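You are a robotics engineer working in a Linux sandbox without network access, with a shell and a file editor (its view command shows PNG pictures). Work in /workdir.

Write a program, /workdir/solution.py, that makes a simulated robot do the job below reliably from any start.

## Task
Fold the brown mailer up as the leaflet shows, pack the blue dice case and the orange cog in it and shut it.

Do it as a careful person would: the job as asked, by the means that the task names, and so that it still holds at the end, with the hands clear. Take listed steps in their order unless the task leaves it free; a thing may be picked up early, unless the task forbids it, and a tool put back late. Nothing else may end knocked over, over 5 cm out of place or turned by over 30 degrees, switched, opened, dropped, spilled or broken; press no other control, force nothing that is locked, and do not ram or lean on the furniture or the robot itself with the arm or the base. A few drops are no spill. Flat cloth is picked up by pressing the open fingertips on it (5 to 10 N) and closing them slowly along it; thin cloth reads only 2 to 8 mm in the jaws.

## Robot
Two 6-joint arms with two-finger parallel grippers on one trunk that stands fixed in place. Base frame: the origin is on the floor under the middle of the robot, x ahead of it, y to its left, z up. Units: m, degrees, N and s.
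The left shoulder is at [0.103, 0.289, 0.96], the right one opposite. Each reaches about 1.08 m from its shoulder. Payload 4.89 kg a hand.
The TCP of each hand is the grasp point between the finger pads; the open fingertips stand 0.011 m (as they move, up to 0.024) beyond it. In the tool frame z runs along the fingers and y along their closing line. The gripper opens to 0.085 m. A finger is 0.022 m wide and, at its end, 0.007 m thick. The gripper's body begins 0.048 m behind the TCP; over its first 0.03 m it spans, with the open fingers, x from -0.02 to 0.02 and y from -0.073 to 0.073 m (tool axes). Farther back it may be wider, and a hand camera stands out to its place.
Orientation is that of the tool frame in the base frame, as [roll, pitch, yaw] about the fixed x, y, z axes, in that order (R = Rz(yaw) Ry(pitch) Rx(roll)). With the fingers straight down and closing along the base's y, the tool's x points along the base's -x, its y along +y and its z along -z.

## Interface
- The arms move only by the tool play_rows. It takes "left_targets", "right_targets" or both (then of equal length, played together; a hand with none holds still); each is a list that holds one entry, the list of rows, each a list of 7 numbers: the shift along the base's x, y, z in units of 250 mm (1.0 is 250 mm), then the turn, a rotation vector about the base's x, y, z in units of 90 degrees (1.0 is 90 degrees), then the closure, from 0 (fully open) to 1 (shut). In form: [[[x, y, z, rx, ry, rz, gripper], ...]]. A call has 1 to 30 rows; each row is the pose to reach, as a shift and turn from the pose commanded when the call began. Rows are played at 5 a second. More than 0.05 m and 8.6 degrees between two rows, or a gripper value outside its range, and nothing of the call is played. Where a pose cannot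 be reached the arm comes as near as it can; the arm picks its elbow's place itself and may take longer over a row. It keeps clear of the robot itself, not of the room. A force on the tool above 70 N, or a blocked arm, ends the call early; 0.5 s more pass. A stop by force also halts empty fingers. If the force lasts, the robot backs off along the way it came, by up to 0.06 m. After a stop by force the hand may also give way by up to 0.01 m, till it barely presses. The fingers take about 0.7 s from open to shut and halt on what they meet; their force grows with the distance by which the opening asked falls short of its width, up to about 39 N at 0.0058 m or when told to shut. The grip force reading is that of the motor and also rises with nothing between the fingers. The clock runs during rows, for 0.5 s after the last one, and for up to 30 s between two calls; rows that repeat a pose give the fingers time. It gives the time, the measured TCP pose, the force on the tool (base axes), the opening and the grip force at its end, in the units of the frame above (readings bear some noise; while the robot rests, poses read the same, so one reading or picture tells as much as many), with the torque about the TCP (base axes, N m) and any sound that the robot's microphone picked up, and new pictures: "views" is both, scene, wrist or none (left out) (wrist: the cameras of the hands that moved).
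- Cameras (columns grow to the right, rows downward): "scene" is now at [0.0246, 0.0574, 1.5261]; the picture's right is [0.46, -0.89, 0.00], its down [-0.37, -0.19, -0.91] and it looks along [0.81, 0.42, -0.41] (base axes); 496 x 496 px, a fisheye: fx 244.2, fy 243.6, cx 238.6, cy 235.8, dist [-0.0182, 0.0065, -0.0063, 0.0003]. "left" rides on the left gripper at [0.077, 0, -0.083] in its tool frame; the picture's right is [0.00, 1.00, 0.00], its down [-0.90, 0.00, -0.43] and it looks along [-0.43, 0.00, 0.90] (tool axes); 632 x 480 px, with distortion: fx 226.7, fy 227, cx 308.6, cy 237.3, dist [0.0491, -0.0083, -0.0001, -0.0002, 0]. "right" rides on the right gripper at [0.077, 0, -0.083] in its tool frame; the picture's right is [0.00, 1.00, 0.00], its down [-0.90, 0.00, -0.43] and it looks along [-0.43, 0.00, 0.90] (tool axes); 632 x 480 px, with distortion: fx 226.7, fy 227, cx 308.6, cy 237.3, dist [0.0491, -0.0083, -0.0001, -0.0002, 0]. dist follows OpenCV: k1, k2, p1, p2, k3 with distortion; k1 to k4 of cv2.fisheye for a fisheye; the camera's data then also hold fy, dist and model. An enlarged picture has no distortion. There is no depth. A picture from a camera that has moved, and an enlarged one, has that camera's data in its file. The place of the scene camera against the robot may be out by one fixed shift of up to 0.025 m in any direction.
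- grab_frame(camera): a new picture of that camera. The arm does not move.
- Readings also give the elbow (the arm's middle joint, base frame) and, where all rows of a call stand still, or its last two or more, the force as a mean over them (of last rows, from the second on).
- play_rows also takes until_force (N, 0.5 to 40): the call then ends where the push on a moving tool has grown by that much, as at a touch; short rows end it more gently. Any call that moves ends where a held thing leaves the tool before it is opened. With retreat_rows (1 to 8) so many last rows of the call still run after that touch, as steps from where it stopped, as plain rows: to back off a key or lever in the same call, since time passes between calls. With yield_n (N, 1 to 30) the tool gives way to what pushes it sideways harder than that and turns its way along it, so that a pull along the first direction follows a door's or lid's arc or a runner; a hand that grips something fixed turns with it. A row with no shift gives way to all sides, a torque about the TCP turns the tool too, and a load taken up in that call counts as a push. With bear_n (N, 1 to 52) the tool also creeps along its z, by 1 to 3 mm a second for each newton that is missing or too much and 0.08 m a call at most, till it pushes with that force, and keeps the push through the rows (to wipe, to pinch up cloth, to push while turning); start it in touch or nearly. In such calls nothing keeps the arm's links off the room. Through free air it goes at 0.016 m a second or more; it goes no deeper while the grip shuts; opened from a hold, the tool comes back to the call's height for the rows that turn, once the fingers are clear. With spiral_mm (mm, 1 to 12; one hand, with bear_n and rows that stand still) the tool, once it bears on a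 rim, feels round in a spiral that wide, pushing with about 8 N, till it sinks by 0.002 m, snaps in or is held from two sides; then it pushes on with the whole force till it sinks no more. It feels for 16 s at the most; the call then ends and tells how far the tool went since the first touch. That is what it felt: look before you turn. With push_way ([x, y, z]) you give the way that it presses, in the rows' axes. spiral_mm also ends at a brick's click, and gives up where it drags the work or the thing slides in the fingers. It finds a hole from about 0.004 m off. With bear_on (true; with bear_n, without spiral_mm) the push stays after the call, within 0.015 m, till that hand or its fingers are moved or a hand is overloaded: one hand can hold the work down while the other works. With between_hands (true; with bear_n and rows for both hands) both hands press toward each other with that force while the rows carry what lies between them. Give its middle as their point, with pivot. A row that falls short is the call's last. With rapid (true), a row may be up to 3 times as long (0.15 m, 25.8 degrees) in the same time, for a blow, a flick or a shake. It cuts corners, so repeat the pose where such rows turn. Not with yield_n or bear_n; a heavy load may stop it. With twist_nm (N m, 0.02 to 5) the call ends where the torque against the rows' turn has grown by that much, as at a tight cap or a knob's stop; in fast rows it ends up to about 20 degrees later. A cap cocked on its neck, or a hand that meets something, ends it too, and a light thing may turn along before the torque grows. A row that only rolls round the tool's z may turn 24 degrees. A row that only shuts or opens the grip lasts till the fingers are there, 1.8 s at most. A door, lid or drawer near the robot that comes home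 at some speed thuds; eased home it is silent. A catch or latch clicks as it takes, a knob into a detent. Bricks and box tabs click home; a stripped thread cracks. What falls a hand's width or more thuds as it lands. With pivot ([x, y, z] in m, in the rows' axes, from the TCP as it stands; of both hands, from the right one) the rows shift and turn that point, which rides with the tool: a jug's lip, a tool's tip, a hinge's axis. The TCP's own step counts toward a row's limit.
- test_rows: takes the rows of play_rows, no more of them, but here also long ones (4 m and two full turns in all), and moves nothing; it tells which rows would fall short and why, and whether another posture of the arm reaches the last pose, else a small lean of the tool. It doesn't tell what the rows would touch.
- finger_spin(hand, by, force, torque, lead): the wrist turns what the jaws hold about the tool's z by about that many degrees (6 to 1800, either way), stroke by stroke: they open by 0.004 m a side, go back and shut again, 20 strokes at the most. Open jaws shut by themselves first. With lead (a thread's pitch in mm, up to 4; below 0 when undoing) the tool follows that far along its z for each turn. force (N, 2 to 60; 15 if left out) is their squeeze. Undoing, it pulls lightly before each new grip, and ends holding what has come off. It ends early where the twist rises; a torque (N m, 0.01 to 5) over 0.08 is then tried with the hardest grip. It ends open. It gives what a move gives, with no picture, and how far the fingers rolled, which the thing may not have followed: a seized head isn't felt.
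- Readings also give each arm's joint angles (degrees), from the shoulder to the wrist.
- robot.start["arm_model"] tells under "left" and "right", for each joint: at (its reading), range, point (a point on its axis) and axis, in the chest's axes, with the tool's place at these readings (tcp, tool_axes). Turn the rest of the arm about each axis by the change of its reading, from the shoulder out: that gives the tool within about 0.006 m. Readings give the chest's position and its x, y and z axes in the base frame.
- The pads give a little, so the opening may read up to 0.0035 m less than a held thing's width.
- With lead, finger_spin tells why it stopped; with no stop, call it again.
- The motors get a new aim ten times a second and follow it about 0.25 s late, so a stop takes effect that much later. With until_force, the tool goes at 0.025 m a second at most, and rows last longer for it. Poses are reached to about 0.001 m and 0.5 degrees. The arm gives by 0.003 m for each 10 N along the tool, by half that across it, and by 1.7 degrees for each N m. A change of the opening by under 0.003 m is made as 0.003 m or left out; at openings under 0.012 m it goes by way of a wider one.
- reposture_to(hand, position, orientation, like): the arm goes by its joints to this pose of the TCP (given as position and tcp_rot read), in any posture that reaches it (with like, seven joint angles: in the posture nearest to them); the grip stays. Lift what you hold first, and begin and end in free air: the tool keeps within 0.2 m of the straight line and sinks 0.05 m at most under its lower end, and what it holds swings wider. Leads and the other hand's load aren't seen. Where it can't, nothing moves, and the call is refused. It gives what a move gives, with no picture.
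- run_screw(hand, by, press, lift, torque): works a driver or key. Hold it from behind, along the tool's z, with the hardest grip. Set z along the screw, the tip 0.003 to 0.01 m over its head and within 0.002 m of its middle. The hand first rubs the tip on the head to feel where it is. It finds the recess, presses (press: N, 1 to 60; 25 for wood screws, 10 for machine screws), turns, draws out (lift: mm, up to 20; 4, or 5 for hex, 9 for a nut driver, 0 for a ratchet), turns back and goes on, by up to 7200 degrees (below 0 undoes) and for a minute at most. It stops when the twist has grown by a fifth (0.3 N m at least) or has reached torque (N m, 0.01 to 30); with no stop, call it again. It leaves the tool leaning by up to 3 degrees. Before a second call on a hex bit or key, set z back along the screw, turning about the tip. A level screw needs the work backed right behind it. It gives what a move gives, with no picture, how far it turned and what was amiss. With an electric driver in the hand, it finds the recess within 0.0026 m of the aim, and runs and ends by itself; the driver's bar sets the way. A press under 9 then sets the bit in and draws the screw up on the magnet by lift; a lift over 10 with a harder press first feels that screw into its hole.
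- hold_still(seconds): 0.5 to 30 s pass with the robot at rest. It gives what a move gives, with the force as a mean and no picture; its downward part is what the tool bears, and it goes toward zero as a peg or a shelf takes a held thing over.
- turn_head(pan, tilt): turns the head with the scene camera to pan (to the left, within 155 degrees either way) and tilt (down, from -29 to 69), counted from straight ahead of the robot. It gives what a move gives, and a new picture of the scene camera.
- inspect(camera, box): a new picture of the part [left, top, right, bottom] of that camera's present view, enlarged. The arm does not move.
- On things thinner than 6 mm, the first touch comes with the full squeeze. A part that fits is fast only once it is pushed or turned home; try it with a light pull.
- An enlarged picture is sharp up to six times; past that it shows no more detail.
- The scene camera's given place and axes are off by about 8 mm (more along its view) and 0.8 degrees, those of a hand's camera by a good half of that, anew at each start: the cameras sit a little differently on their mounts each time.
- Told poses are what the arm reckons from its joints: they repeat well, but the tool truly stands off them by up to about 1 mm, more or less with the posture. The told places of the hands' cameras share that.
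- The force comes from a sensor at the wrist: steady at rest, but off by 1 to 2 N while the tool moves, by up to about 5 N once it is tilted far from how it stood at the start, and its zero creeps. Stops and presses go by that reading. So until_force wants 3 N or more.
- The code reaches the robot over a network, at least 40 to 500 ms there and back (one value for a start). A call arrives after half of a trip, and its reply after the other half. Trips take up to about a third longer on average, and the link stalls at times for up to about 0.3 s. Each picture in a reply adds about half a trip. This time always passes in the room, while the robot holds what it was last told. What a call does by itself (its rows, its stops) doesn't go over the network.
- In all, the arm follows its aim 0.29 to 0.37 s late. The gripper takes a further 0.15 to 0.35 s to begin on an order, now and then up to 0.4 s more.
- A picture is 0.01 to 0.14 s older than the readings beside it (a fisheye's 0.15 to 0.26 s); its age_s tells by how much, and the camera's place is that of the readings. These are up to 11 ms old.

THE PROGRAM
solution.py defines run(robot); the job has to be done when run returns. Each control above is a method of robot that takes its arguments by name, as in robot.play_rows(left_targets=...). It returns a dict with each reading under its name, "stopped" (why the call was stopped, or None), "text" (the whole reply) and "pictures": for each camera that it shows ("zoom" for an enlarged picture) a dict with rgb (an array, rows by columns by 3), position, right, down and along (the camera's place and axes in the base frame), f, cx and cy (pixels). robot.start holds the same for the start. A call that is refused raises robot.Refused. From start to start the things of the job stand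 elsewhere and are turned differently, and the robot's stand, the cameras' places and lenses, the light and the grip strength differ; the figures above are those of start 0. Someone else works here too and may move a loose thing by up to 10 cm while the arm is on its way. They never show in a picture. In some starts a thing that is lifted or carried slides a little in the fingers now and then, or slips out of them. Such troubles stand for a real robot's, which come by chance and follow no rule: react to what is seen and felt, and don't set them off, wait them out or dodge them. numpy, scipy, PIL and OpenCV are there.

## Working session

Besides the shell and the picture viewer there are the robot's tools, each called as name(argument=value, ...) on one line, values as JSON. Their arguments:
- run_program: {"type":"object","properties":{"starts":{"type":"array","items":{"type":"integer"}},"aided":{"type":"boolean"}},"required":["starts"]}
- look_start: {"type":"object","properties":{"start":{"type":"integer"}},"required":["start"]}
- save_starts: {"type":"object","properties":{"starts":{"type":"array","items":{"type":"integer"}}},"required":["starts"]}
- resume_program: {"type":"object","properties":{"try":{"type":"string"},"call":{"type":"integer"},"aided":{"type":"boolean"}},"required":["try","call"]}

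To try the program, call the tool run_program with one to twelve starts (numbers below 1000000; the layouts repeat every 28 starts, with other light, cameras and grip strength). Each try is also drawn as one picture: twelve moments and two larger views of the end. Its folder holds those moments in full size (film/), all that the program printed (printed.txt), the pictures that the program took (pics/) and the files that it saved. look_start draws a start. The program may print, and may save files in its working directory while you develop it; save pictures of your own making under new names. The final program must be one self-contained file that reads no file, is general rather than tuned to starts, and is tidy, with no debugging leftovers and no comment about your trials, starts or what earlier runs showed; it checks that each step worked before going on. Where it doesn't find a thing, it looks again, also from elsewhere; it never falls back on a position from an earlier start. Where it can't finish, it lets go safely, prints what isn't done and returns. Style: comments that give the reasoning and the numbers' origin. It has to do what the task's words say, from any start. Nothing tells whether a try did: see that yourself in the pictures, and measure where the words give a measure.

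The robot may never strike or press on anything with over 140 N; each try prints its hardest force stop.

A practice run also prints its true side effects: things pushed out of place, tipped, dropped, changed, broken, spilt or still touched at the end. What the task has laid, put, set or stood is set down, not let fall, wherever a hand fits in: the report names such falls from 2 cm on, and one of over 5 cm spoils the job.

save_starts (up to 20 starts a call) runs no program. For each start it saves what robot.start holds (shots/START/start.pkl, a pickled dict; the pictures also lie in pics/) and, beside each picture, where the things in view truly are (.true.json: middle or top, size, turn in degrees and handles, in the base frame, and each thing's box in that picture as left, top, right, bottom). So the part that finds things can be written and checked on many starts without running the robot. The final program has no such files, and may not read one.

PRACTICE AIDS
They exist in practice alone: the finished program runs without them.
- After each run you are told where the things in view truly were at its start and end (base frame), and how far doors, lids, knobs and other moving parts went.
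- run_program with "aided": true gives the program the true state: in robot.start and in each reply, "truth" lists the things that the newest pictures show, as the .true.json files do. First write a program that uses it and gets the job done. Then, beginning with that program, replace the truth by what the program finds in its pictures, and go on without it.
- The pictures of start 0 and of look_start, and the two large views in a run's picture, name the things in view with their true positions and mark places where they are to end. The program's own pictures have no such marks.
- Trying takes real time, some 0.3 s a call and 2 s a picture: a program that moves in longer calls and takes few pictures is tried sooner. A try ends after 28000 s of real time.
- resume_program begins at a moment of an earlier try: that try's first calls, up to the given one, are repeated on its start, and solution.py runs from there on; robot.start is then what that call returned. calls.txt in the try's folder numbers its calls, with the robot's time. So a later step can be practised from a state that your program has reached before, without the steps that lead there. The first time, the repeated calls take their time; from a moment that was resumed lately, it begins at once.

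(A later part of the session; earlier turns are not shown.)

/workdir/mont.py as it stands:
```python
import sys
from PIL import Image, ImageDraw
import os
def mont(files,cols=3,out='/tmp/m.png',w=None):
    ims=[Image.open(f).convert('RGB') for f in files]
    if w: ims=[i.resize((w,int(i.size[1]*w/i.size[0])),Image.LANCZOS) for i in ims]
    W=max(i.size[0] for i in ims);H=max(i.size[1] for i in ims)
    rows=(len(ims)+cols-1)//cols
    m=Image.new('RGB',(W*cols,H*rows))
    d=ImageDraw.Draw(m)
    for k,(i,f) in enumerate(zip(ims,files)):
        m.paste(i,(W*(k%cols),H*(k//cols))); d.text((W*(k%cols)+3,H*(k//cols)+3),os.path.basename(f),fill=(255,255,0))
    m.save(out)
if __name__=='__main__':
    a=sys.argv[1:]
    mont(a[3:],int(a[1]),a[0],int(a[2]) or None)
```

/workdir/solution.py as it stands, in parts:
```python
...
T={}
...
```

View /tmp/m.png

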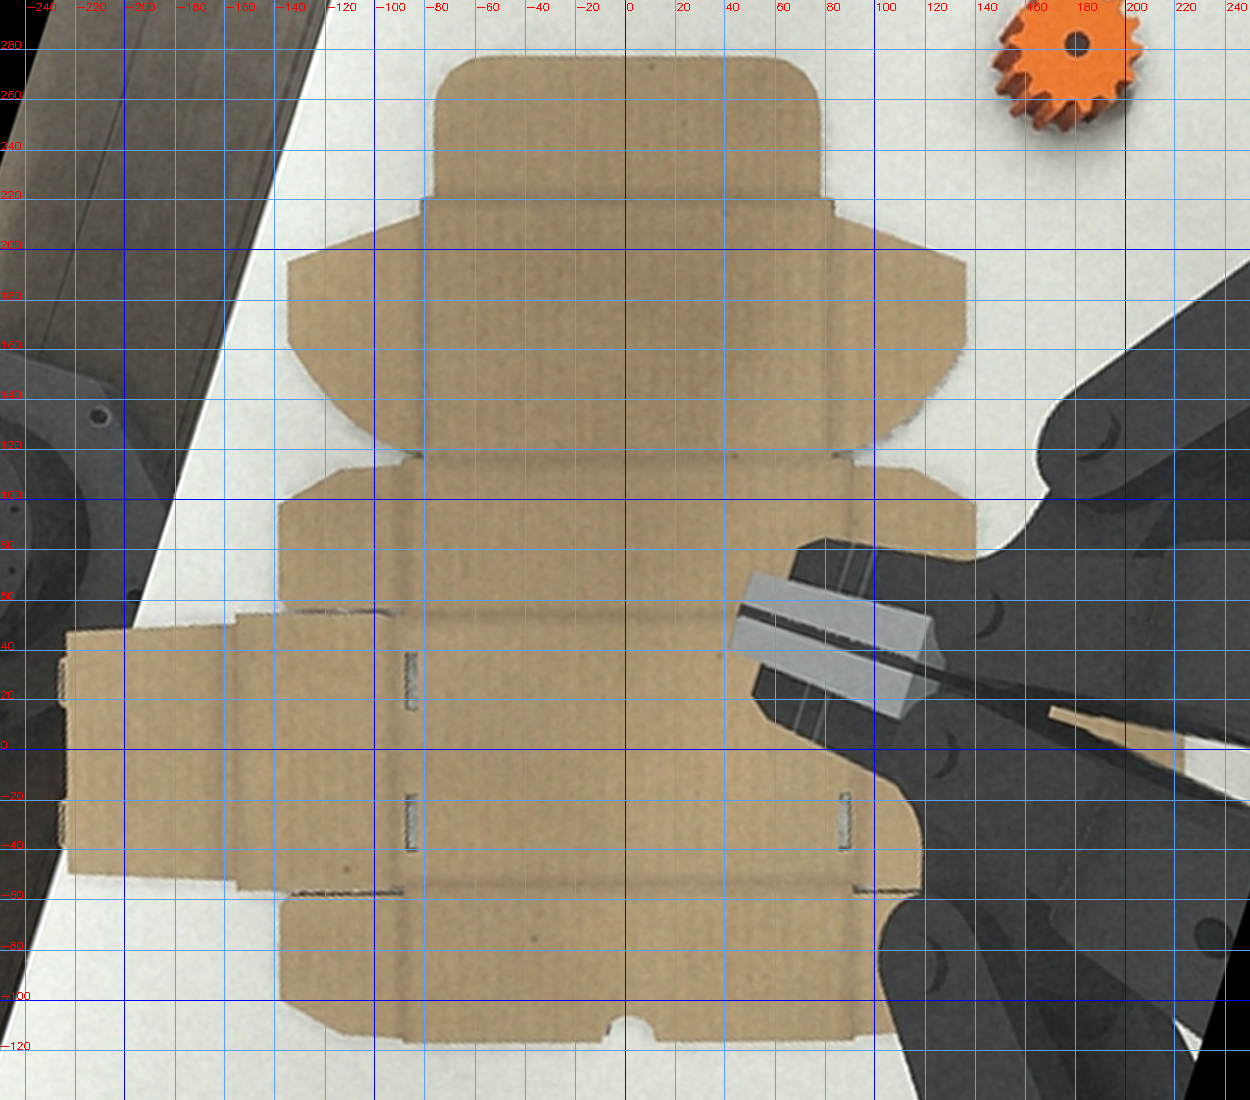

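```bash
cd /workdir
cat > lib.py <<'E'
import numpy as np, json
from scipy.spatial.transform import Rotation as Rot
def rpy(v): return Rot.from_euler('xyz',v,degrees=True)
def unit(v):
    v=np.array(v,float); return v/np.linalg.norm(v)
def tip_len(w):
    return 11+np.sqrt(57.5**2-(37-(85-w)/2)**2)-44
def axes(z,x):
    """tool rotation: fingers along z, camera side towards x"""
    z=unit(z);x=np.array(x,float);x=unit(x-z*(x@z))
    return Rot.from_matrix(np.c_[x,np.cross(z,x),z])
def lean(az,tilt,cam):
    """body leans towards azimuth az (deg, box frame) by tilt; camera at azimuth cam before leaning"""
    R0=axes([0,0,-1],[np.cos(np.radians(cam)),np.sin(np.radians(cam)),0])
    a=np.radians(az)
    return Rot.from_rotvec(np.radians(tilt)*np.array([-np.sin(a),np.cos(a),0]))*R0
class Rig:
    def __init__(s,robot):
        s.r=robot; s.last=robot.start; s.T={}
        s.p={};s.R={};s.g={}
        for h in('left','right'):
            s.sync(h); w=s.last[h+'_grip_width']*1000; s.g[h]=0 if w<1.5 else min(85,w)
        s.keep(robot.start)
        s.o=np.zeros(3);s.F=Rot.identity()
    def frame(s,x,y,z,yaw):
        s.o=np.array([x,y,z])*1000;s.F=Rot.from_euler('z',yaw,degrees=True)
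    def keep(s,o):
        for t in o.get('truth',[]) or []: s.T[t['name']]=dict(t,t=o.get('time_s'))
        if 'left_position' in o: s.last=o
        return o
    def sync(s,h):
        s.p[h]=np.array(s.last[h+'_position'])*1000;s.R[h]=rpy(s.last[h+'_tcp_rot'])
    def tip(s,h,meas=True):
        p,R=(np.array(s.last[h+'_position'])*1000,rpy(s.last[h+'_tcp_rot'])) if meas else (s.p[h],s.R[h])
        return s.F.inv().apply(p+R.apply([0,0,tip_len(s.g[h])])-s.o)
    def rot(s,h): return s.F.inv()*s.R[h]
    def force(s,h): return s.F.inv().apply(s.last[h+'_contact_force'])
    def _rows(s,h,way):
        """way: list of (tip pos, R or None, opening or None) in box frame -> base poses"""
        out=[];R=s.rot(h);g=s.g[h];p=s.tip(h,False)
        for w in way:
            w=tuple(w)+(None,)*(3-len(w))
            p=p if w[0] is None else np.array(w[0],float)
            R=R if w[1] is None else w[1]; g=g if w[2] is None else w[2]
            out.append((p,R,g))
        return out
    def move(s,left=None,right=None,step=30,ang=7,say=None,**kw):
        ways={h:s._rows(h,w) for h,w in(('left',left),('right',right)) if w is not None}
        n=max(len(w) for w in ways.values())
        for h in ways: ways[h]+= [ways[h][-1]]*(n-len(ways[h]))
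        cur={h:(s.tip(h,False),s.rot(h),s.g[h]) for h in ways}
        seq={h:[] for h in ways}
        for i in range(n):
            m=1
            for h in ways:
                a,b=cur[h],ways[h][i]
                m=max(m,np.linalg.norm(b[0]-a[0])/step,np.degrees((b[1]*a[1].inv()).magnitude())/ang)
            m=int(np.ceil(m-1e-6))
            for h in ways:
                a,b=cur[h],ways[h][i];w=(b[1]*a[1].inv()).as_rotvec()
                for k in range(1,m+1):
                    t=k/m;R=s.F*Rot.from_rotvec(w*t)*a[1];g=a[2]+(b[2]-a[2])*t
                    seq[h].append((s.o+s.F.apply(a[0]+(b[0]-a[0])*t)-R.apply([0,0,tip_len(g)]),R,g))
                cur[h]=b
        N=len(next(iter(seq.values())));views=kw.pop('views',None)
        if 'push_way' in kw: kw['push_way']=[float(v) for v in s.F.apply(kw['push_way'])]
        i=0
        while i<N:
            j=min(N,i+30)
            for h in seq:
                for k in range(i,j):
                    if np.degrees((seq[h][k][1]*s.R[h].inv()).magnitude())>170: j=k;break
            a={h+'_targets':[[[float(v) for v in list((p-s.p[h])/250)+list((R*s.R[h].inv()).as_rotvec()/(np.pi/2))+[min(1,max(0,1-g/85))]] for p,R,g in seq[h][i:j]]] for h in seq}
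            if j==N and views: a['views']=views
            o=s.keep(s.r.play_rows(**a,**kw))
            for h in seq: s.p[h],s.R[h],s.g[h]=seq[h][j-1]
            i=j
            extra=[l for l in o['text'].split('\n') if not l.startswith(('left_','right_','chest','head','time_s','left joints','right joints'))]
            if o['stopped'] or extra: print('   !',o['stopped'],extra)
            if o['stopped'] or 'bear_n' in kw or 'yield_n' in kw:
                for h in seq: s.sync(h)
                if o['stopped']: break
        if say is not None: s.say(say,list(seq))
        return o
    def say(s,label,hs=('left','right')):
        print(f"{label} t={s.last['time_s']}",*[f"| {h[0]} tip {np.round(s.tip(h),1).tolist()} F {np.round(s.force(h),1).tolist()} w {s.last[h+'_grip_width']*1000:.1f}" for h in hs])
    def px(s,P):
        c=s.scene;P=(s.o+s.F.apply(P))/1000-c['position']
        x=P@c['right'];y=P@c['down'];z=P@c['along'];d=c['dist']
        r=np.hypot(x,y);th=np.arctan2(r,z);td=th*(1+d[0]*th**2+d[1]*th**4+d[2]*th**6+d[3]*th**8)
        return np.array([x*td/r*c['f']+c['cx'],y*td/r*c['fy']+c['cy']])
    def head(s):
        o=s.o/1000
        r=s.keep(s.r.turn_head(pan=float(np.degrees(np.arctan2(o[1],o[0]))),tilt=50));s.scene=r['pictures']['scene']
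    def snap(s,label='',at=(0,40,30),half=55):
        u,v=s.px(at)
        o=s.keep(s.r.inspect(camera='scene',box=[int(u-half),int(v-half),int(u+half),int(v+half)]))
        s.angles(label,o)
    def angles(s,label,o):
        A={t['name'][13:]:t['now'] for t in o.get('truth',[]) if 'now' in t}
        b=[t for t in o.get('truth',[]) if t['name']=='brown mailer']
        sh=lambda k:''.join(w[0] for w in k.split()).upper()
        print('  #',label,' '.join(f'{sh(k)}={v:.0f}' for k,v in sorted(A.items())),[(np.round(s.F.inv().apply(np.array(t['centre'])*1000-s.o)).tolist(),t['yaw'],t['tilt']) for t in b])
    def frame_truth(s):
        t=s.T['brown mailer'];s.frame(t['centre'][0],t['centre'][1],0.740,t['yaw'])
E
cat > mk.sh <<'E'
#!/bin/bash
cat lib.py "$@" > solution.py; python3 -m py_compile solution.py
E
chmod +x mk.sh
cat > e1.py <<'E'
def run(robot):
    r=Rig(robot); r.frame_truth(); r.head(); print(r.T['brown mailer'])
    RL=lean(180,35,-90); RR=lean(0,0,-90)
    r.move(left=[((-45,0,150),RL,0)],right=[((60,-125,150),RR,0)],say='over')
    r.move(left=[((-45,0,15),)],right=[((60,-130,15),)],say='low')
    o=r.move(right=[((60,-130,-5),)],until_force=4,step=2,say='touch R'); print(o['text'])
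    z=r.tip('right')[2]
    r.move(right=[((60,-130,z+2),)],say='up')
    r.move(left=[((-45,0,-5),)],until_force=10,step=2,say='touch L')
    r.move(left=[(None,),(None,),(None,)],bear_n=15,push_way=[0,0,-1],bear_on=True,say='bear')
    r.move(right=[((60,-130,z+0.8),)],say='skim')
    r.move(right=[((60,-120,z+0.8),)],until_force=4,step=1,say='edge'); r.say('')
    r.snap('edge')
    p=r.tip('right')
    for a in (5,10,15,20,30):
        t=np.radians(a)
        r.move(right=[(p+[0,63*(1-np.cos(t))+0.6,63*np.sin(t)],)],step=2,say=f'a{a}'); r.say('')
        r.snap(str(a))
E
./mk.sh e1.py
```

```text
(no output)
```

run_program(starts=[5], aided=true)

```text
start 5: the program ran to its end; ended at 28 s after 20 calls; force stops 0; side effects: pm box is still touched; picture: runs/006_start5/film.png
truly, at the start (base frame, m): brown mailer middle [0.642, -0.033, 0.741], turned -90.0 degrees; blue dice case middle [0.807, -0.295, 0.749], turned -178.0 degrees; brown mailer inside top [0.646, -0.033, 0.743], turned -90.0 degrees; orange cog middle [0.825, 0.233, 0.748], turned 151.0 degrees; brown mailer right inner wall middle [0.641, -0.227, 0.741], turned to 0.0 degrees (shut 90.0, open 0.0); brown mailer right wall top middle [0.641, -0.193, 0.741], turned to 0.0 degrees (shut 90.0, open 0.0); brown mailer right back ear middle [0.726, -0.147, 0.741], turned to 0.0 degrees (shut 90.0, open 0.0); brown mailer right outer wall middle [0.641, -0.158, 0.741], turned to -0.0 degrees (shut 90.0, open 0.0); brown mailer right lid wing middle [0.811, -0.138, 0.741], turned to 0.0 degrees (shut 90.0, open 0.0); brown mailer right front ear middle [0.557, -0.146, 0.741], turned to -0.0 degrees (shut 90.0, open 0.0); brown mailer left inner wall middle [0.642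, 0.161, 0.741], turned to 0.0 degrees (shut 90.0, open 0.0); brown mailer left wall top middle [0.642, 0.127, 0.741], turned to 0.0 degrees (shut 90.0, open 0.0); brown mailer left outer wall middle [0.642, 0.092, 0.741], turned to -0.0 degrees (shut 90.0, open 0.0); brown mailer left front ear middle [0.558, 0.081, 0.741], turned to -0.0 degrees (shut 90.0, open 0.0); brown mailer left back ear middle [0.726, 0.081, 0.741], turned to 0.0 degrees (shut 90.0, open 0.0); brown mailer back wall middle [0.727, -0.033, 0.741], turned to -0.0 degrees (shut 90.0, open 0.0)
truly, at the end (base frame, m): brown mailer middle [0.643, -0.033, 0.741], turned -90.0 degrees; blue dice case middle [0.807, -0.295, 0.749], turned -178.0 degrees; brown mailer inside top [0.647, -0.033, 0.743], turned -90.0 degrees; orange cog middle [0.825, 0.233, 0.748], turned 151.0 degrees; brown mailer left outer wall middle [0.642, 0.092, 0.742], turned to 0.0 degrees (shut 90.0, open 0.0); brown mailer right front ear middle [0.559, -0.147, 0.742], turned to 0.0 degrees (shut 90.0, open 0.0); brown mailer front wall middle [0.557, -0.033, 0.742], turned to 0.0 degrees (shut 90.0, open 0.0); brown mailer left front ear middle [0.558, 0.081, 0.742], turned to 0.0 degrees (shut 90.0, open 0.0); brown mailer left back ear middle [0.726, 0.081, 0.742], turned to 0.0 degrees (shut 90.0, open 0.0); brown mailer left wall top middle [0.642, 0.127, 0.742], turned to -0.0 degrees (shut 90.0, open 0.0); brown mailer back wall middle [0.728, -0.032, 0.742], turned to 0.0 degrees (shut 90.0, open 0.0); brown mailer left inner wall middle [0.642, 0.162, 0.742], turned to -0.0 degrees (shut 90.0, open 0.0); brown mailer right outer wall middle [0.643, -0.158, 0.741], turned to -0.0 degrees (shut 90.0, open 0.0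); brown mailer right wall top middle [0.643, -0.192, 0.741], turned to 0.0 degrees (shut 90.0, open 0.0); brown mailer left lid wing middle [0.812, 0.073, 0.742], turned to 0.0 degrees (shut 90.0, open 0.0); brown mailer lid middle [0.812, -0.032, 0.742], turned to -0.0 degrees (shut 90.0, open 0.0)
truly, parts that move: brown mailer right inner wall turns from 90 (shut) to 0 (open) degrees: 0 at the start, 0 to 0 on the way, 0 at the end; brown mailer right wall top turns from 90 (shut) to 0 (open) degrees: 0 at the start, 0 to 0 on the way, 0 at the end; brown mailer right back ear turns from 90 (shut) to 0 (open) degrees: 0 at the start, 0 to 0 on the way, 0 at the end; brown mailer right outer wall turns from 90 (shut) to 0 (open) degrees: -0 at the start, -0 to -0 on the way, -0 at the end; brown mailer right lid wing turns from 90 (shut) to 0 (open) degrees: 0 at the start, 0 to 0 on the way, 0 at the end; brown mailer right front ear turns from 90 (shut) to 0 (open) degrees: -0 at the start, -0 to -0 on the way, 0 at the end; brown mailer left inner wall turns from 90 (shut) to 0 (open) degrees: 0 at the start, 0 to 0 on the way, -0 at the end; brown mailer left wall top turns from 90 (shut) to 0 (open) degrees: 0 at the start, 0 to 0 on the way, -0 at the end
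anded pose now lies on the row's line, as far along as the tool got ["stopped in row 10 (left hand): the force on the tool changed by as much as was asked; the commanded pose now lies on the row's line, as far along as the tool got"]
touch L t=13.1 | l tip [-44.9, -0.4, 4.7] F [1.0, 0.5, 3.3] w 0.0
bear t=14.5 | l tip [-44.8, -0.2, 3.6] F [-0.2, -3.0, 13.5] w 0.0
skim t=15.6 | r tip [59.5, -130.3, 1.0] F [0.6, -0.2, -0.6] w 0.0
   ! stopped in row 5 (right hand): the force on the tool changed by as much as was asked; the commanded pose now lies on the row's line, as far along as the tool got ["stopped in row 5 (right hand): the force on the tool changed by as much as was asked; the commanded pose now lies on the row's line, as far along as the tool got"]
edge t=17.4 | r tip [59.8, -127.3, 0.9] F [0.8, -0.5, 0.0] w 0.0
 t=17.4 | l tip [-44.9, 0.3, 3.6] F [-0.2, -2.0, 14.5] w 0.0 | r tip [59.8, -127.3, 0.9] F [0.8, -0.5, 0.0] w 0.0
  # edge BW=0 FW=0 LBE=0 LFE=0 LIW=-0 LLW=0 LOW=0 LWT=-0 L=-0 RFE=0 ROW=0 RWT=0 [([0.0, 1.0, 1.0], -90.0, 0)]
a5 t=19.3 | r tip [59.8, -127.2, 6.4] F [0.2, 0.3, -0.9] w 0.0
 t=19.3 | l tip [-44.9, 0.3, 3.6] F [-0.5, -1.7, 14.3] w 0.0 | r tip [59.8, -127.2, 6.4] F [0.2, 0.3, -0.9] w 0.0
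  # 5 BW=0 FW=0 LBE=0 LFE=0 LIW=-0 LLW=0 LOW=0 LWT=-0 L=-0 RFE=0 ROW=0 RWT=0 [([0.0, 1.0, 1.0], -90.0, 0)]
a10 t=21.1 | r tip [59.8, -125.9, 11.6] F [-0.2, 0.6, -0.4] w 0.0
 t=21.1 | l tip [-44.9, 0.4, 3.6] F [-0.4, -1.7, 14.3] w 0.0 | r tip [59.8, -125.9, 11.6] F [-0.2, 0.6, -0.4] w 0.0
  # 10 BW=0 FW=0 LBE=0 LFE=0 LIW=-0 LLW=0 LOW=0 LWT=-0 L=-0 RFE=0 ROW=0 RWT=0 [([0.0, 1.0, 1.0], -90.0, 0)]
a15 t=23.0 | r tip [59.8, -124.7, 16.8] F [0.9, -0.2, -0.9] w 0.0
 t=23.0 | l tip [-44.9, 0.4, 3.6] F [-0.3, -1.8, 14.1] w 0.0 | r tip [59.8, -124.7, 16.8] F [0.9, -0.2, -0.9] w 0.0
  # 15 BW=0 FW=0 LBE=0 LFE=0 LIW=-0 LLW=0 LOW=0 LWT=-0 L=-0 RFE=0 ROW=0 RWT=0 [([0.0, 1.0, 1.0], -90.0, 0)]
a20 t=24.8 | r tip [59.7, -123.5, 22.3] F [0.6, -0.1, -0.4] w 0.0
 t=24.8 | l tip [-44.8, 0.3, 3.4] F [-0.5, -1.6, 14.3] w 0.0 | r tip [59.7, -123.5, 22.3] F [0.6, -0.1, -0.4] w 0.0
  # 20 BW=0 FW=0 LBE=0 LFE=0 LIW=-0 LLW=0 LOW=0 LWT=-0 L=-0 RFE=0 ROW=-0 RWT=0 [([0.0, 1.0, 1.0], -90.0, 0)]
a30 t=27.2 | r tip [59.9, -118.9, 31.9] F [0.5, -1.1, -0.5] w 0.0
 t=27.2 | l tip [-44.8, 0.3, 3.4] F [-0.1, -1.7, 14.3] w 0.0 | r tip [59.9, -118.9, 31.9] F [0.5, -1.1, -0.5] w 0.0
  # 30 BW=0 FW=0 LBE=0 LFE=0 LIW=-0 LLW=0 LOW=0 LWT=-0 L=-0 RFE=0 ROW=-0 RWT=0 [([0.0, 1.0, 1.0], -90.0, 0)]
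```

```bash
cd /workdir/runs/006_start5; head -32 printed.txt | cut -c1-200; python3 /workdir/mont.py /tmp/m.png 2 0 $(ls pics/*zoom.png | sed -n '1p;6p')
```

```text
{'name': 'brown mailer', 'centre': [0.642, -0.033, 0.741], 'size': [0.186, 0.108, 0.003], 'yaw': -90.0, 'tilt': 0, 'foot_top_z': [0.74, 0.743], 't': 1.4}
over t=4.6 | l tip [-44.2, -0.4, 150.2] F [0.2, 0.7, 1.4] w 0.0 | r tip [60.2, -124.7, 149.9] F [1.1, 0.2, 0.6] w 0.0
low t=6.5 | l tip [-44.5, 0.2, 15.4] F [0.6, 0.3, 1.3] w 0.0 | r tip [60.4, -129.8, 14.9] F [0.2, 0.5, 0.3] w 0.0
   ! stopped in row 10 (right hand): the force on the tool changed by as much as was asked; the commanded pose now lies on the row's line, as far along as the tool got ["stopped in row 10 (right hand)
touch R t=9.2 | r tip [60.4, -129.8, -0.4] F [0.0, 0.1, 1.0] w 0.0
time_s: 9.2
left_position: [0.6422, 0.0254, 0.7751]
left_tcp_rot: [-145.3, -0.2, 179.8]
left_contact_force: [0.0, -0.4, 1.3]
left_moment: [0.15, -0.01, 0.02]
left_grip_width: 0.0
left_grasp_force: 19.6
left_joint angles: [11.6, 42.5, 0.0, 100.3, 150.4, 56.0, 13.8]
left_elbow: [0.3399, 0.3551, 1.2729]
right_position: [0.5121, -0.0934, 0.7638]
right_tcp_rot: [-179.9, 0.2, 179.9]
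right_contact_force: [0.1, 0.0, 1.0]
right_moment: [0.04, -0.03, 0.02]
right_grip_width: 0.0
right_grasp_force: 18.7
right_joint angles: [22.0, 30.5, 0.0, 114.4, 145.0, 90.2, 22.1]
right_elbow: [0.257, -0.333, 1.326]
right joints allow a turn about the tool's z of: [150.0, -190.0]
chest position: [-0.0001, -0.0001, 0.96]
chest axes: [[1.0, 0.0, 0.0], [0.0, 1.0, 0.0], [0.0, 0.0, 1.0]]
head pan, tilt: [-2.9, 50.0]
stopped in row 10 (right hand): the force on the tool changed by as much as was asked; the commanded pose now lies on the row's line, as far along as the tool got
up t=10.3 | r tip [59.5, -130.0, 1.6] F [0.8, -0.3, -0.2] w 0.0
   ! stopped in row 10 (left hand): the force on the tool changed by as much as was asked; the commanded pose now lies on the row's line, as far along as the tool got ["stopped in row 10 (left hand): 
touch L t=13.1 | l tip [-44.9, -0.4, 4.7] F [1.0, 0.5, 3.3] w 0.0
bear t=14.5 | l tip [-44.8, -0.2, 3.6] F [-0.2, -3.0, 13.5] w 0.0
skim t=15.6 | r tip [59.5, -130.3, 1.0] F [0.6, -0.2, -0.6] w 0.0
```

View /tmp/m.png

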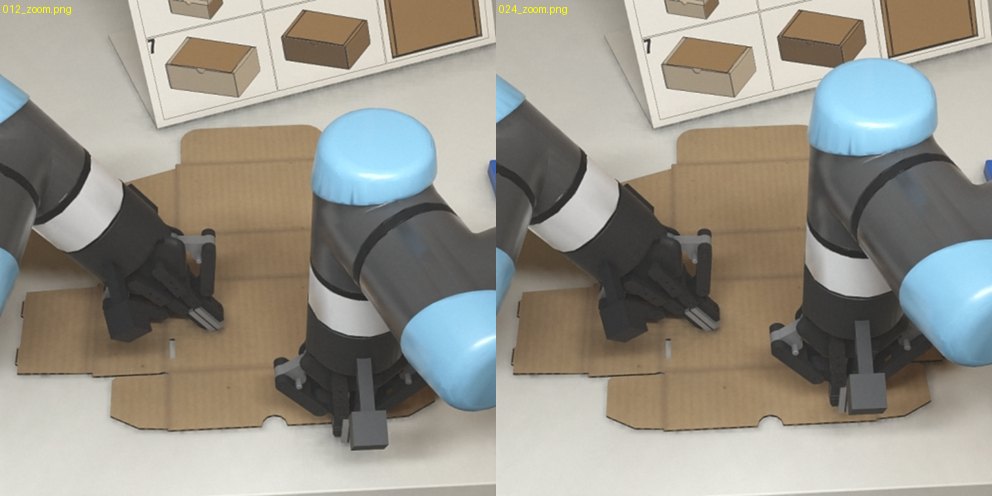

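```bash
cd /workdir; sed -i "s/if o\['stopped'\] or extra: print('   !',o\['stopped'\],extra)/if extra: print('   !',[e[:110] for e in extra])/" lib.py
cat > e1.py <<'E'
def run(robot):
    r=Rig(robot); r.frame(0.642,-0.033,0.740,-90); r.head()
    r.move(left=[(None,)]*3,bear_n=20,push_way=[0,0,-1],bear_on=True,say='bear')
    r.move(right=[(None,)]*5,bear_n=5,push_way=[0,1,0],say='push'); r.say('')
    p=r.tip('right')
    r.move(right=[(p+[0,0,10],)],step=1,bear_n=5,push_way=[0,1,0],say='lift');r.say('')
    r.snap('lift')
    p=r.tip('right')
    for a in (20,30,45,60,75,90):
        t=np.radians(a)
        r.move(right=[([60,-54-11-62*np.cos(t)+2,1+62*np.sin(t)-min(10,(a-20)/3)],)],step=3,say=f'a{a}')
        r.snap(str(a))
    r.move(right=[([60,-120,60],)],step=5,say='back')
    r.snap('rel')
    r.keep(robot.hold_still(seconds=10)); r.snap('rel10')
E
./mk.sh e1.py; cat runs/006_start5/calls.txt | head -14
```

```text
1 1.4 s turn_head
2 4.6 s play_rows
3 6.5 s play_rows
4 9.2 s play_rows
5 10.3 s play_rows
6 13.1 s play_rows
7 14.5 s play_rows
8 15.6 s play_rows
9 17.4 s play_rows
10 17.7 s inspect
11 19.3 s play_rows
12 19.5 s inspect
13 21.1 s play_rows
14 21.4 s inspect
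```

resume_program(try="006_start5", call=9, aided=true)

```text
start 5: the program ran to its end; ended at 54 s after 21 calls; force stops 0; side effects: pm box is still touched; picture: runs/007_start5/film.png
truly, at the start (base frame, m): brown mailer middle [0.642, -0.033, 0.741], turned -90.0 degrees; blue dice case middle [0.807, -0.295, 0.749], turned -178.0 degrees; brown mailer inside top [0.646, -0.033, 0.743], turned -90.0 degrees; orange cog middle [0.825, 0.233, 0.748], turned 151.0 degrees; brown mailer right inner wall middle [0.641, -0.227, 0.741], turned to 0.0 degrees (shut 90.0, open 0.0); brown mailer right wall top middle [0.641, -0.193, 0.741], turned to 0.0 degrees (shut 90.0, open 0.0); brown mailer right back ear middle [0.726, -0.147, 0.741], turned to 0.0 degrees (shut 90.0, open 0.0); brown mailer right outer wall middle [0.641, -0.158, 0.741], turned to -0.0 degrees (shut 90.0, open 0.0); brown mailer right lid wing middle [0.811, -0.138, 0.741], turned to 0.0 degrees (shut 90.0, open 0.0); brown mailer right front ear middle [0.557, -0.146, 0.741], turned to -0.0 degrees (shut 90.0, open 0.0); brown mailer left inner wall middle [0.642, 0.161, 0.741], turned to 0.0 degrees (shut 90.0, open 0.0); brown mailer left wall top middle [0.642, 0.127, 0.741], turned to 0.0 degrees (shut 90.0, open 0.0); brown mailer left outer wall middle [0.642, 0.092, 0.741], turned to -0.0 degrees (shut 90.0, open 0.0); brown mailer left front ear middle [0.558, 0.081, 0.741], turned to -0.0 degrees (shut 90.0, open 0.0); brown mailer left back ear middle [0.726, 0.081, 0.741], turned to 0.0 degrees (shut 90.0, open 0.0); brown mailer back wall middle [0.727, -0.033, 0.741], turned to -0.0 degrees (shut 90.0, open 0.0)
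truly, at the end (base frame, m): brown mailer middle [0.644, -0.032, 0.741], turned -89.0 degrees; blue dice case middle [0.807, -0.295, 0.749], turned -178.0 degrees; brown mailer inside top [0.648, -0.032, 0.743], turned -89.0 degrees; orange cog middle [0.825, 0.233, 0.748], turned 151.0 degrees; brown mailer left outer wall middle [0.643, 0.093, 0.742], turned to 0.0 degrees (shut 90.0, open 0.0); brown mailer left front ear middle [0.559, 0.08, 0.742], turned to 0.0 degrees (shut 90.0, open 0.0); brown mailer left back ear middle [0.727, 0.082, 0.742], turned to 0.0 degrees (shut 90.0, open 0.0); brown mailer left wall top middle [0.642, 0.127, 0.742], turned to -0.0 degrees (shut 90.0, open 0.0); brown mailer front wall middle [0.559, -0.034, 0.742], turned to 0.8 degrees (shut 90.0, open 0.0); brown mailer back wall middle [0.73, -0.031, 0.741], turned to 0.0 degrees (shut 90.0, open 0.0); brown mailer right front ear middle [0.562, -0.147, 0.742], turned to 0.0 degrees (shut 90.0, open 0.0); brown mailer left inner wall middle [0.642, 0.162, 0.742], turned to -0.0 degrees (shut 90.0, open 0.0); brown mailer right outer wall middle [0.646, -0.157, 0.742], turned to 0.0 degrees (shut 90.0, open 0.0); brown mailer left lid wing middle [0.813, 0.075, 0.742], turned to 0.0 degrees (shut 90.0, open 0.0); brown mailer right wall top middle [0.647, -0.192, 0.742], turned to -0.0 degrees (shut 90.0, open 0.0); brown mailer lid middle [0.814, -0.03, 0.741], turned to -0.0 degrees (shut 90.0, open 0.0)
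truly, parts that move: brown mailer right inner wall turns from 90 (shut) to 0 (open) degrees: 0 at the start, 0 to 0 on the way, -0 at the end; brown mailer right wall top turns from 90 (shut) to 0 (open) degrees: 0 at the start, 0 to 0 on the way, -0 at the end; brown mailer right back ear turns from 90 (shut) to 0 (open) degrees: 0 at the start, 0 to 0 on the way, 0 at the end; brown mailer right outer wall turns from 90 (shut) to 0 (open) degrees: -0 at the start, -0 to -0 on the way, 0 at the end; brown mailer right lid wing turns from 90 (shut) to 0 (open) degrees: 0 at the start, 0 to 0 on the way, 0 at the end; brown mailer right front ear turns from 90 (shut) to 0 (open) degrees: -0 at the start, -0 to -0 on the way, 0 at the end; brown mailer left inner wall turns from 90 (shut) to 0 (open) degrees: 0 at the start, 0 to 0 on the way, -0 at the end; brown mailer left wall top turns from 90 (shut) to 0 (open) degrees: 0 at the start, 0 to 0 on the way, -0 at the end
bear t=20.3 | l tip [-45.0, 0.3, 3.4] F [-0.3, -4.5, 19.3] w 0.0
push t=22.2 | r tip [60.1, -125.4, 0.7] F [1.5, -3.8, 0.2] w 0.0
 t=22.2 | l tip [-45.1, 1.2, 3.6] F [-1.8, -2.0, 19.4] w 0.0 | r tip [60.1, -125.4, 0.7] F [1.5, -3.8, 0.2] w 0.0
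lift t=25.1 | r tip [59.4, -116.4, 10.5] F [0.4, -0.3, -0.2] w 0.0
 t=25.1 | l tip [-45.1, 1.3, 3.6] F [-2.3, -1.3, 20.9] w 0.0 | r tip [59.4, -116.4, 10.5] F [0.4, -0.3, -0.2] w 0.0
  # lift BW=0 FW=1 LBE=0 LFE=0 LIW=-0 LLW=0 LOW=0 LWT=-0 L=-0 RFE=0 ROW=0 RWT=0 [([-1.0, 2.0, 1.0], -89.0, 0)]
a20 t=27.3 | r tip [60.4, -120.9, 22.6] F [1.1, -0.3, -1.0] w 0.0
  # 20 BW=0 FW=1 LBE=0 LFE=0 LIW=-0 LLW=0 LOW=0 LWT=-0 L=-0 RFE=0 ROW=0 RWT=0 [([-1.0, 2.0, 1.0], -89.0, 0)]
a30 t=29.2 | r tip [60.5, -116.5, 29.4] F [0.2, -0.2, -0.7] w 0.0
  # 30 BW=0 FW=1 LBE=0 LFE=0 LIW=-0 LLW=0 LOW=0 LWT=-0 L=-0 RFE=0 ROW=0 RWT=0 [([-1.0, 2.0, 1.0], -89.0, 0)]
a45 t=31.4 | r tip [60.4, -105.8, 36.4] F [0.9, -0.7, -0.8] w 0.0
  # 45 BW=0 FW=1 LBE=0 LFE=0 LIW=-0 LLW=0 LOW=0 LWT=-0 L=-0 RFE=0 ROW=0 RWT=0 [([-1.0, 2.0, 1.0], -89.0, 0)]
a60 t=33.8 | r tip [59.8, -93.5, 45.1] F [0.5, -0.1, -0.4] w 0.0
  # 60 BW=0 FW=1 LBE=0 LFE=0 LIW=-0 LLW=0 LOW=0 LWT=-0 RFE=0 RIW=-0 ROW=0 RWT=0 [([-1.0, 2.0, 1.0], -89.0, 0)]
a75 t=36.3 | r tip [60.4, -78.3, 50.7] F [0.3, -0.0, -0.5] w 0.0
  # 75 BW=0 FW=1 LBE=0 LFE=0 LIW=-0 LLW=0 LOW=0 LWT=-0 RFE=0 RIW=-0 ROW=0 RWT=0 [([-1.0, 2.0, 1.0], -89.0, 0)]
a90 t=38.7 | r tip [60.2, -62.4, 52.6] F [0.8, -0.5, -0.4] w 0.0
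  # 90 BW=0 FW=1 LBE=0 LFE=0 LIW=-0 LOW=0 LWT=-0 RBE=0 RFE=0 RIW=-0 ROW=0 RWT=-0 [([-1.0, 2.0, 1.0], -89.0, 0)]
back t=42.4 | r tip [59.9, -119.5, 60.0] F [0.0, 0.4, -0.5] w 0.0
  # rel BW=0 FW=1 LBE=0 LFE=0 LIW=-0 LLW=0 LOW=0 LWT=-0 L=-0 RFE=0 ROW=0 RWT=-0 [([-1.0, 2.0, 1.0], -89.0, 0)]
  # rel10 BW=0 FW=1 LBE=0 LFE=0 LIW=-0 LLW=0 LOW=0 LWT=-0 L=-0 RFE=0 ROW=0 RWT=-0 [([-1.0, 2.0, 1.0], -89.0, 0)]
```

```bash
cd /workdir; cat > e1.py <<'E'
def run(robot):
    r=Rig(robot); r.frame(0.642,-0.033,0.740,-90); r.head()
    RL=lean(180,35,180); RR=lean(0,0,-90)
    r.move(left=[((-30,0,150),RL,85)],right=[((50,-130,150),RR,0)])
    r.move(left=[((-30,0,15),)],right=[((50,-132,8),)])
    r.move(left=[(None,)]*10,bear_n=35,push_way=[0,0,-1],bear_on=True,say='bear')
    r.move(right=[((50,-132,-0.3),)],step=3,say='table')
    r.move(right=[((50,-127,-0.3),)],step=2,say='edge')
    r.move(right=[((50,-124.5,-0.3),)],step=1,say='push')
    for z in (1,2,3,4,6,8,10,13):
        r.move(right=[((50,-124.5+z*z/126,z),)],step=1,say=f'z{z}')
        if z in(2,4,8,13): r.snap(z,at=(30,-90,20),half=35)
E
./mk.sh e1.py
```

```text
(no output)
```

run_program(starts=[5], aided=true)

```text
start 5: the program ran to its end; ended at 27 s after 19 calls; force stops 0; side effects: pm box is still touched; picture: runs/008_start5/film.png
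truly, at the start (base frame, m): brown mailer middle [0.642, -0.033, 0.741], turned -90.0 degrees; blue dice case middle [0.807, -0.295, 0.749], turned -178.0 degrees; brown mailer inside top [0.646, -0.033, 0.743], turned -90.0 degrees; orange cog middle [0.825, 0.233, 0.748], turned 151.0 degrees; brown mailer right inner wall middle [0.641, -0.227, 0.741], turned to 0.0 degrees (shut 90.0, open 0.0); brown mailer right wall top middle [0.641, -0.193, 0.741], turned to 0.0 degrees (shut 90.0, open 0.0); brown mailer right back ear middle [0.726, -0.147, 0.741], turned to 0.0 degrees (shut 90.0, open 0.0); brown mailer right outer wall middle [0.641, -0.158, 0.741], turned to -0.0 degrees (shut 90.0, open 0.0); brown mailer right lid wing middle [0.811, -0.138, 0.741], turned to 0.0 degrees (shut 90.0, open 0.0); brown mailer right front ear middle [0.557, -0.146, 0.741], turned to -0.0 degrees (shut 90.0, open 0.0); brown mailer left inner wall middle [0.642, 0.161, 0.741], turned to 0.0 degrees (shut 90.0, open 0.0); brown mailer left wall top middle [0.642, 0.127, 0.741], turned to 0.0 degrees (shut 90.0, open 0.0); brown mailer left outer wall middle [0.642, 0.092, 0.741], turned to -0.0 degrees (shut 90.0, open 0.0); brown mailer left front ear middle [0.558, 0.081, 0.741], turned to -0.0 degrees (shut 90.0, open 0.0); brown mailer left back ear middle [0.726, 0.081, 0.741], turned to 0.0 degrees (shut 90.0, open 0.0); brown mailer back wall middle [0.727, -0.033, 0.741], turned to -0.0 degrees (shut 90.0, open 0.0)
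truly, at the end (base frame, m): brown mailer middle [0.643, -0.033, 0.741], turned -90.0 degrees; blue dice case middle [0.807, -0.295, 0.749], turned -178.0 degrees; brown mailer inside top [0.647, -0.033, 0.743], turned -90.0 degrees; orange cog middle [0.825, 0.233, 0.748], turned 151.0 degrees; brown mailer front wall middle [0.558, -0.033, 0.742], turned to 0.0 degrees (shut 90.0, open 0.0); brown mailer right front ear middle [0.559, -0.147, 0.742], turned to 0.0 degrees (shut 90.0, open 0.0); brown mailer left outer wall middle [0.642, 0.092, 0.742], turned to 0.0 degrees (shut 90.0, open 0.0); brown mailer back wall middle [0.729, -0.032, 0.742], turned to 0.0 degrees (shut 90.0, open 0.0); brown mailer left front ear middle [0.558, 0.081, 0.742], turned to 0.0 degrees (shut 90.0, open 0.0); brown mailer left back ear middle [0.727, 0.082, 0.742], turned to 0.0 degrees (shut 90.0, open 0.0); brown mailer left wall top middle [0.642, 0.127, 0.742], turned to -0.0 degrees (shut 90.0, open 0.0); brown mailer right outer wall middle [0.643, -0.158, 0.742], turned to 0.0 degrees (shut 90.0, open 0.0); brown mailer left inner wall middle [0.642, 0.162, 0.742], turned to -0.0 degrees (shut 90.0, open 0.0); brown mailer right wall top middle [0.644, -0.192, 0.742], turned to -0.0 degrees (shut 90.0, open 0.0); brown mailer right back ear middle [0.728, -0.146, 0.742], turned to 0.0 degrees (shut 90.0, open 0.0); brown mailer lid middle [0.812, -0.032, 0.742], turned to -0.0 degrees (shut 90.0, open 0.0)
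truly, parts that move: brown mailer right inner wall turns from 90 (shut) to 0 (open) degrees: 0 at the start, 0 to 0 on the way, 0 at the end; brown mailer right wall top turns from 90 (shut) to 0 (open) degrees: 0 at the start, 0 to 0 on the way, -0 at the end; brown mailer right back ear turns from 90 (shut) to 0 (open) degrees: 0 at the start, 0 to 0 on the way, 0 at the end; brown mailer right outer wall turns from 90 (shut) to 0 (open) degrees: -0 at the start, -0 to -0 on the way, 0 at the end; brown mailer right lid wing turns from 90 (shut) to 0 (open) degrees: 0 at the start, 0 to 0 on the way, 0 at the end; brown mailer right front ear turns from 90 (shut) to 0 (open) degrees: -0 at the start, -0 to -0 on the way, 0 at the end; brown mailer left inner wall turns from 90 (shut) to 0 (open) degrees: 0 at the start, 0 to 0 on the way, -0 at the end; brown mailer left wall top turns from 90 (shut) to 0 (open) degrees: 0 at the start, 0 to 0 on the way, -0 at the end
bear t=10.0 | l tip [-29.9, 0.5, 7.7] F [-0.0, -6.7, 34.8] w 85.8
table t=11.5 | r tip [50.2, -132.4, -0.1] F [0.4, -0.3, 0.5] w 0.0
edge t=12.9 | r tip [50.4, -128.2, -0.1] F [-0.0, -2.5, 0.0] w 0.0
push t=14.4 | r tip [50.6, -127.6, -0.2] F [1.4, -6.7, 0.3] w 0.0
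z1 t=15.7 | r tip [50.6, -127.5, 0.2] F [2.2, -7.0, -1.0] w 0.0
z2 t=17.0 | r tip [50.7, -127.5, 1.2] F [2.4, -6.9, -1.1] w 0.0
  # 2 BW=0 FW=1 LBE=0 LFE=0 LIW=-0 LOW=0 LWT=-0 L=-0 RBE=0 RFE=0 ROW=0 RWT=-0 [([0.0, 0.0, 1.0], -90.0, 0)]
z3 t=18.6 | r tip [50.7, -127.3, 1.9] F [2.2, -7.3, -1.1] w 0.0
z4 t=19.9 | r tip [50.9, -127.1, 3.1] F [3.0, -6.8, -0.7] w 0.0
  # 4 BW=0 FW=3 LBE=0 LFE=0 LIW=-0 LOW=0 LWT=-0 L=-0 RBE=0 RFE=0 ROW=0 RWT=-0 [([0.0, 1.0, 1.0], -90.0, 0)]
z6 t=21.8 | r tip [50.7, -127.1, 4.9] F [3.1, -7.1, -1.2] w 0.0
z8 t=23.2 | r tip [50.7, -126.7, 6.5] F [2.6, -6.6, -1.6] w 0.0
  # 8 BW=0 FW=6 LBE=0 LFE=0 LIW=-0 LOW=0 LWT=-0 L=-0 RBE=0 RFE=0 ROW=0 RWT=-0 [([0.0, 1.0, 1.0], -90.0, 0)]
z10 t=25.1 | r tip [50.8, -126.4, 8.5] F [2.7, -6.5, -2.4] w 0.0
z13 t=26.8 | r tip [50.7, -126.0, 11.9] F [1.8, -7.1, -2.6] w 0.0
  # 13 BW=0 FW=10 LBE=0 LFE=0 LIW=-0 LOW=0 LWT=-0 L=-0 RBE=0 RFE=0 ROW=0 RWT=-0 [([0.0, 1.0, 1.0], -90.0, 0)]
```

```bash
cd /workdir; cat > e1.py <<'E'
def run(robot):
    r=Rig(robot); r.frame(0.642,-0.033,0.740,-90); r.head()
    def arc(a,pre=3.5):
        t=np.radians(a); return ([50,-54-11-63*np.cos(t)+pre,-0.3+63*np.sin(t)],)
    r.move(right=[arc(0)]+[arc(a) for a in range(3,31,3)],step=4,say='30');r.snap(30,at=(30,-60,20),half=40)
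    r.move(right=[arc(a) for a in range(33,46,3)],step=4,say='45');r.snap(45,at=(30,-60,20),half=40)
    r.move(right=[([50,-92,45],)],step=4,say='60');r.snap(60,at=(30,-60,20),half=40)
    r.move(right=[([50,-120,45],)],step=4,say='rel');r.snap('rel',at=(30,-60,20),half=40)
    r.move(right=[([50,-120,15],),([50,-80,45],),([50,-66,45],)],step=6,say='90');r.snap(90,at=(30,-60,20),half=40)
    r.move(right=[([50,-120,45],)],step=6,say='rel');r.snap('rel',at=(30,-60,20),half=40)
E
./mk.sh e1.py
```

```text
(no output)
```

resume_program(try="008_start5", call=7, aided=true)

```text
start 5: the program ran to its end; ended at 35 s after 13 calls; force stops 0; side effects: pm box is still touched; picture: runs/009_start5/film.png
truly, at the start (base frame, m): brown mailer middle [0.642, -0.033, 0.741], turned -90.0 degrees; blue dice case middle [0.807, -0.295, 0.749], turned -178.0 degrees; brown mailer inside top [0.646, -0.033, 0.743], turned -90.0 degrees; orange cog middle [0.825, 0.233, 0.748], turned 151.0 degrees; brown mailer right inner wall middle [0.641, -0.227, 0.741], turned to 0.0 degrees (shut 90.0, open 0.0); brown mailer right wall top middle [0.641, -0.193, 0.741], turned to 0.0 degrees (shut 90.0, open 0.0); brown mailer right back ear middle [0.726, -0.147, 0.741], turned to 0.0 degrees (shut 90.0, open 0.0); brown mailer right outer wall middle [0.641, -0.158, 0.741], turned to -0.0 degrees (shut 90.0, open 0.0); brown mailer right lid wing middle [0.811, -0.138, 0.741], turned to 0.0 degrees (shut 90.0, open 0.0); brown mailer right front ear middle [0.557, -0.146, 0.741], turned to -0.0 degrees (shut 90.0, open 0.0); brown mailer left inner wall middle [0.642, 0.161, 0.741], turned to 0.0 degrees (shut 90.0, open 0.0); brown mailer left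 wall top middle [0.642, 0.127, 0.741], turned to 0.0 degrees (shut 90.0, open 0.0); brown mailer left outer wall middle [0.642, 0.092, 0.741], turned to -0.0 degrees (shut 90.0, open 0.0); brown mailer left front ear middle [0.558, 0.081, 0.741], turned to -0.0 degrees (shut 90.0, open 0.0); brown mailer left back ear middle [0.726, 0.081, 0.741], turned to 0.0 degrees (shut 90.0, open 0.0); brown mailer back wall middle [0.727, -0.033, 0.741], turned to -0.0 degrees (shut 90.0, open 0.0)
truly, at the end (base frame, m): brown mailer middle [0.645, -0.032, 0.741], turned -89.0 degrees; blue dice case middle [0.807, -0.295, 0.749], turned -178.0 degrees; brown mailer inside top [0.649, -0.032, 0.743], turned -89.0 degrees; orange cog middle [0.825, 0.233, 0.748], turned 151.0 degrees; brown mailer front wall middle [0.56, -0.033, 0.741], turned to 0.0 degrees (shut 90.0, open 0.0); brown mailer left outer wall middle [0.643, 0.093, 0.742], turned to 0.0 degrees (shut 90.0, open 0.0); brown mailer back wall middle [0.731, -0.031, 0.742], turned to 0.0 degrees (shut 90.0, open 0.0); brown mailer right front ear middle [0.562, -0.147, 0.742], turned to 0.0 degrees (shut 90.0, open 0.0); brown mailer left front ear middle [0.559, 0.081, 0.742], turned to 0.0 degrees (shut 90.0, open 0.0); brown mailer left back ear middle [0.727, 0.083, 0.742], turned to 0.0 degrees (shut 90.0, open 0.0); brown mailer left wall top middle [0.643, 0.128, 0.742], turned to -0.0 degrees (shut 90.0, open 0.0); brown mailer right outer wall middle [0.647, -0.157, 0.742], turned to 0.0 degrees (shut 90.0, open 0.0); brown mailer left inner wall middle [0.642, 0.162, 0.742], turned to -0.0 degrees (shut 90.0, open 0.0); brown mailer right back ear middle [0.731, -0.144, 0.742], turned to 0.0 degrees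 (shut 90.0, open 0.0); brown mailer lid middle [0.814, -0.029, 0.742], turned to -0.0 degrees (shut 90.0, open 0.0); brown mailer right wall top middle [0.647, -0.192, 0.742], turned to -0.0 degrees (shut 90.0, open 0.0)
truly, parts that move: brown mailer right inner wall turns from 90 (shut) to 0 (open) degrees: 0 at the start, 0 to 0 on the way, -0 at the end; brown mailer right wall top turns from 90 (shut) to 0 (open) degrees: 0 at the start, 0 to 0 on the way, -0 at the end; brown mailer right back ear turns from 90 (shut) to 0 (open) degrees: 0 at the start, 0 to 0 on the way, 0 at the end; brown mailer right outer wall turns from 90 (shut) to 0 (open) degrees: -0 at the start, -0 to -0 on the way, 0 at the end; brown mailer right lid wing turns from 90 (shut) to 0 (open) degrees: 0 at the start, 0 to 0 on the way, 0 at the end; brown mailer right front ear turns from 90 (shut) to 0 (open) degrees: -0 at the start, -0 to -0 on the way, 0 at the end; brown mailer left inner wall turns from 90 (shut) to 0 (open) degrees: 0 at the start, 0 to 0 on the way, -0 at the end; brown mailer left wall top turns from 90 (shut) to 0 (open) degrees: 0 at the start, 0 to 0 on the way, -0 at the end
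30 t=18.9 | r tip [50.3, -113.3, 31.4] F [1.0, -0.5, -0.4] w 0.0
  # 30 BW=0 FW=0 LBE=0 LFE=0 LIW=-0 LOW=0 LWT=-0 L=-0 RBE=0 RFE=0 ROW=0 RWT=-0 [([-1.0, 3.0, 1.0], -89.0, 0)]
45 t=21.1 | r tip [49.8, -103.6, 44.1] F [0.3, 0.2, -0.4] w 0.0
  # 45 BW=0 FW=0 LBE=0 LFE=0 LIW=-0 LOW=0 LWT=-0 L=-0 RBE=0 RFE=0 ROW=0 RWT=-0 [([-1.0, 3.0, 1.0], -89.0, 0)]
60 t=23.2 | r tip [49.5, -89.4, 45.2] F [-0.4, -0.2, 0.0] w 0.0
  # 60 BW=0 FW=0 LBE=0 LFE=0 LIW=-0 LOW=0 LWT=-0 L=-0 RBE=0 RFE=0 ROW=0 RWT=-0 [([-1.0, 3.0, 1.0], -89.0, 0)]
rel t=25.8 | r tip [49.9, -117.1, 45.1] F [0.9, 0.3, -0.3] w 0.0
  # rel BW=0 FW=0 LBE=0 LFE=0 LIW=-0 LOW=0 LWT=-0 L=-0 RBE=0 RFE=0 ROW=0 RWT=-0 [([-1.0, 3.0, 1.0], -89.0, 0)]
90 t=31.4 | r tip [49.5, -62.6, 44.5] F [0.7, -0.3, -0.4] w 0.0
  # 90 BW=0 FW=0 LBE=0 LFE=0 LIW=-0 LOW=0 LWT=-0 RBE=0 RFE=0 RIW=-0 ROW=0 RWT=-0 [([-1.0, 3.0, 1.0], -89.0, 0)]
rel t=34.4 | r tip [49.8, -116.7, 44.8] F [0.7, -0.0, -0.3] w 0.0
  # rel BW=0 FW=0 LBE=0 LFE=0 LIW=-0 LOW=0 LWT=-0 L=-0 RBE=0 RFE=0 ROW=0 RWT=-0 [([-1.0, 3.0, 1.0], -89.0, 0)]
```

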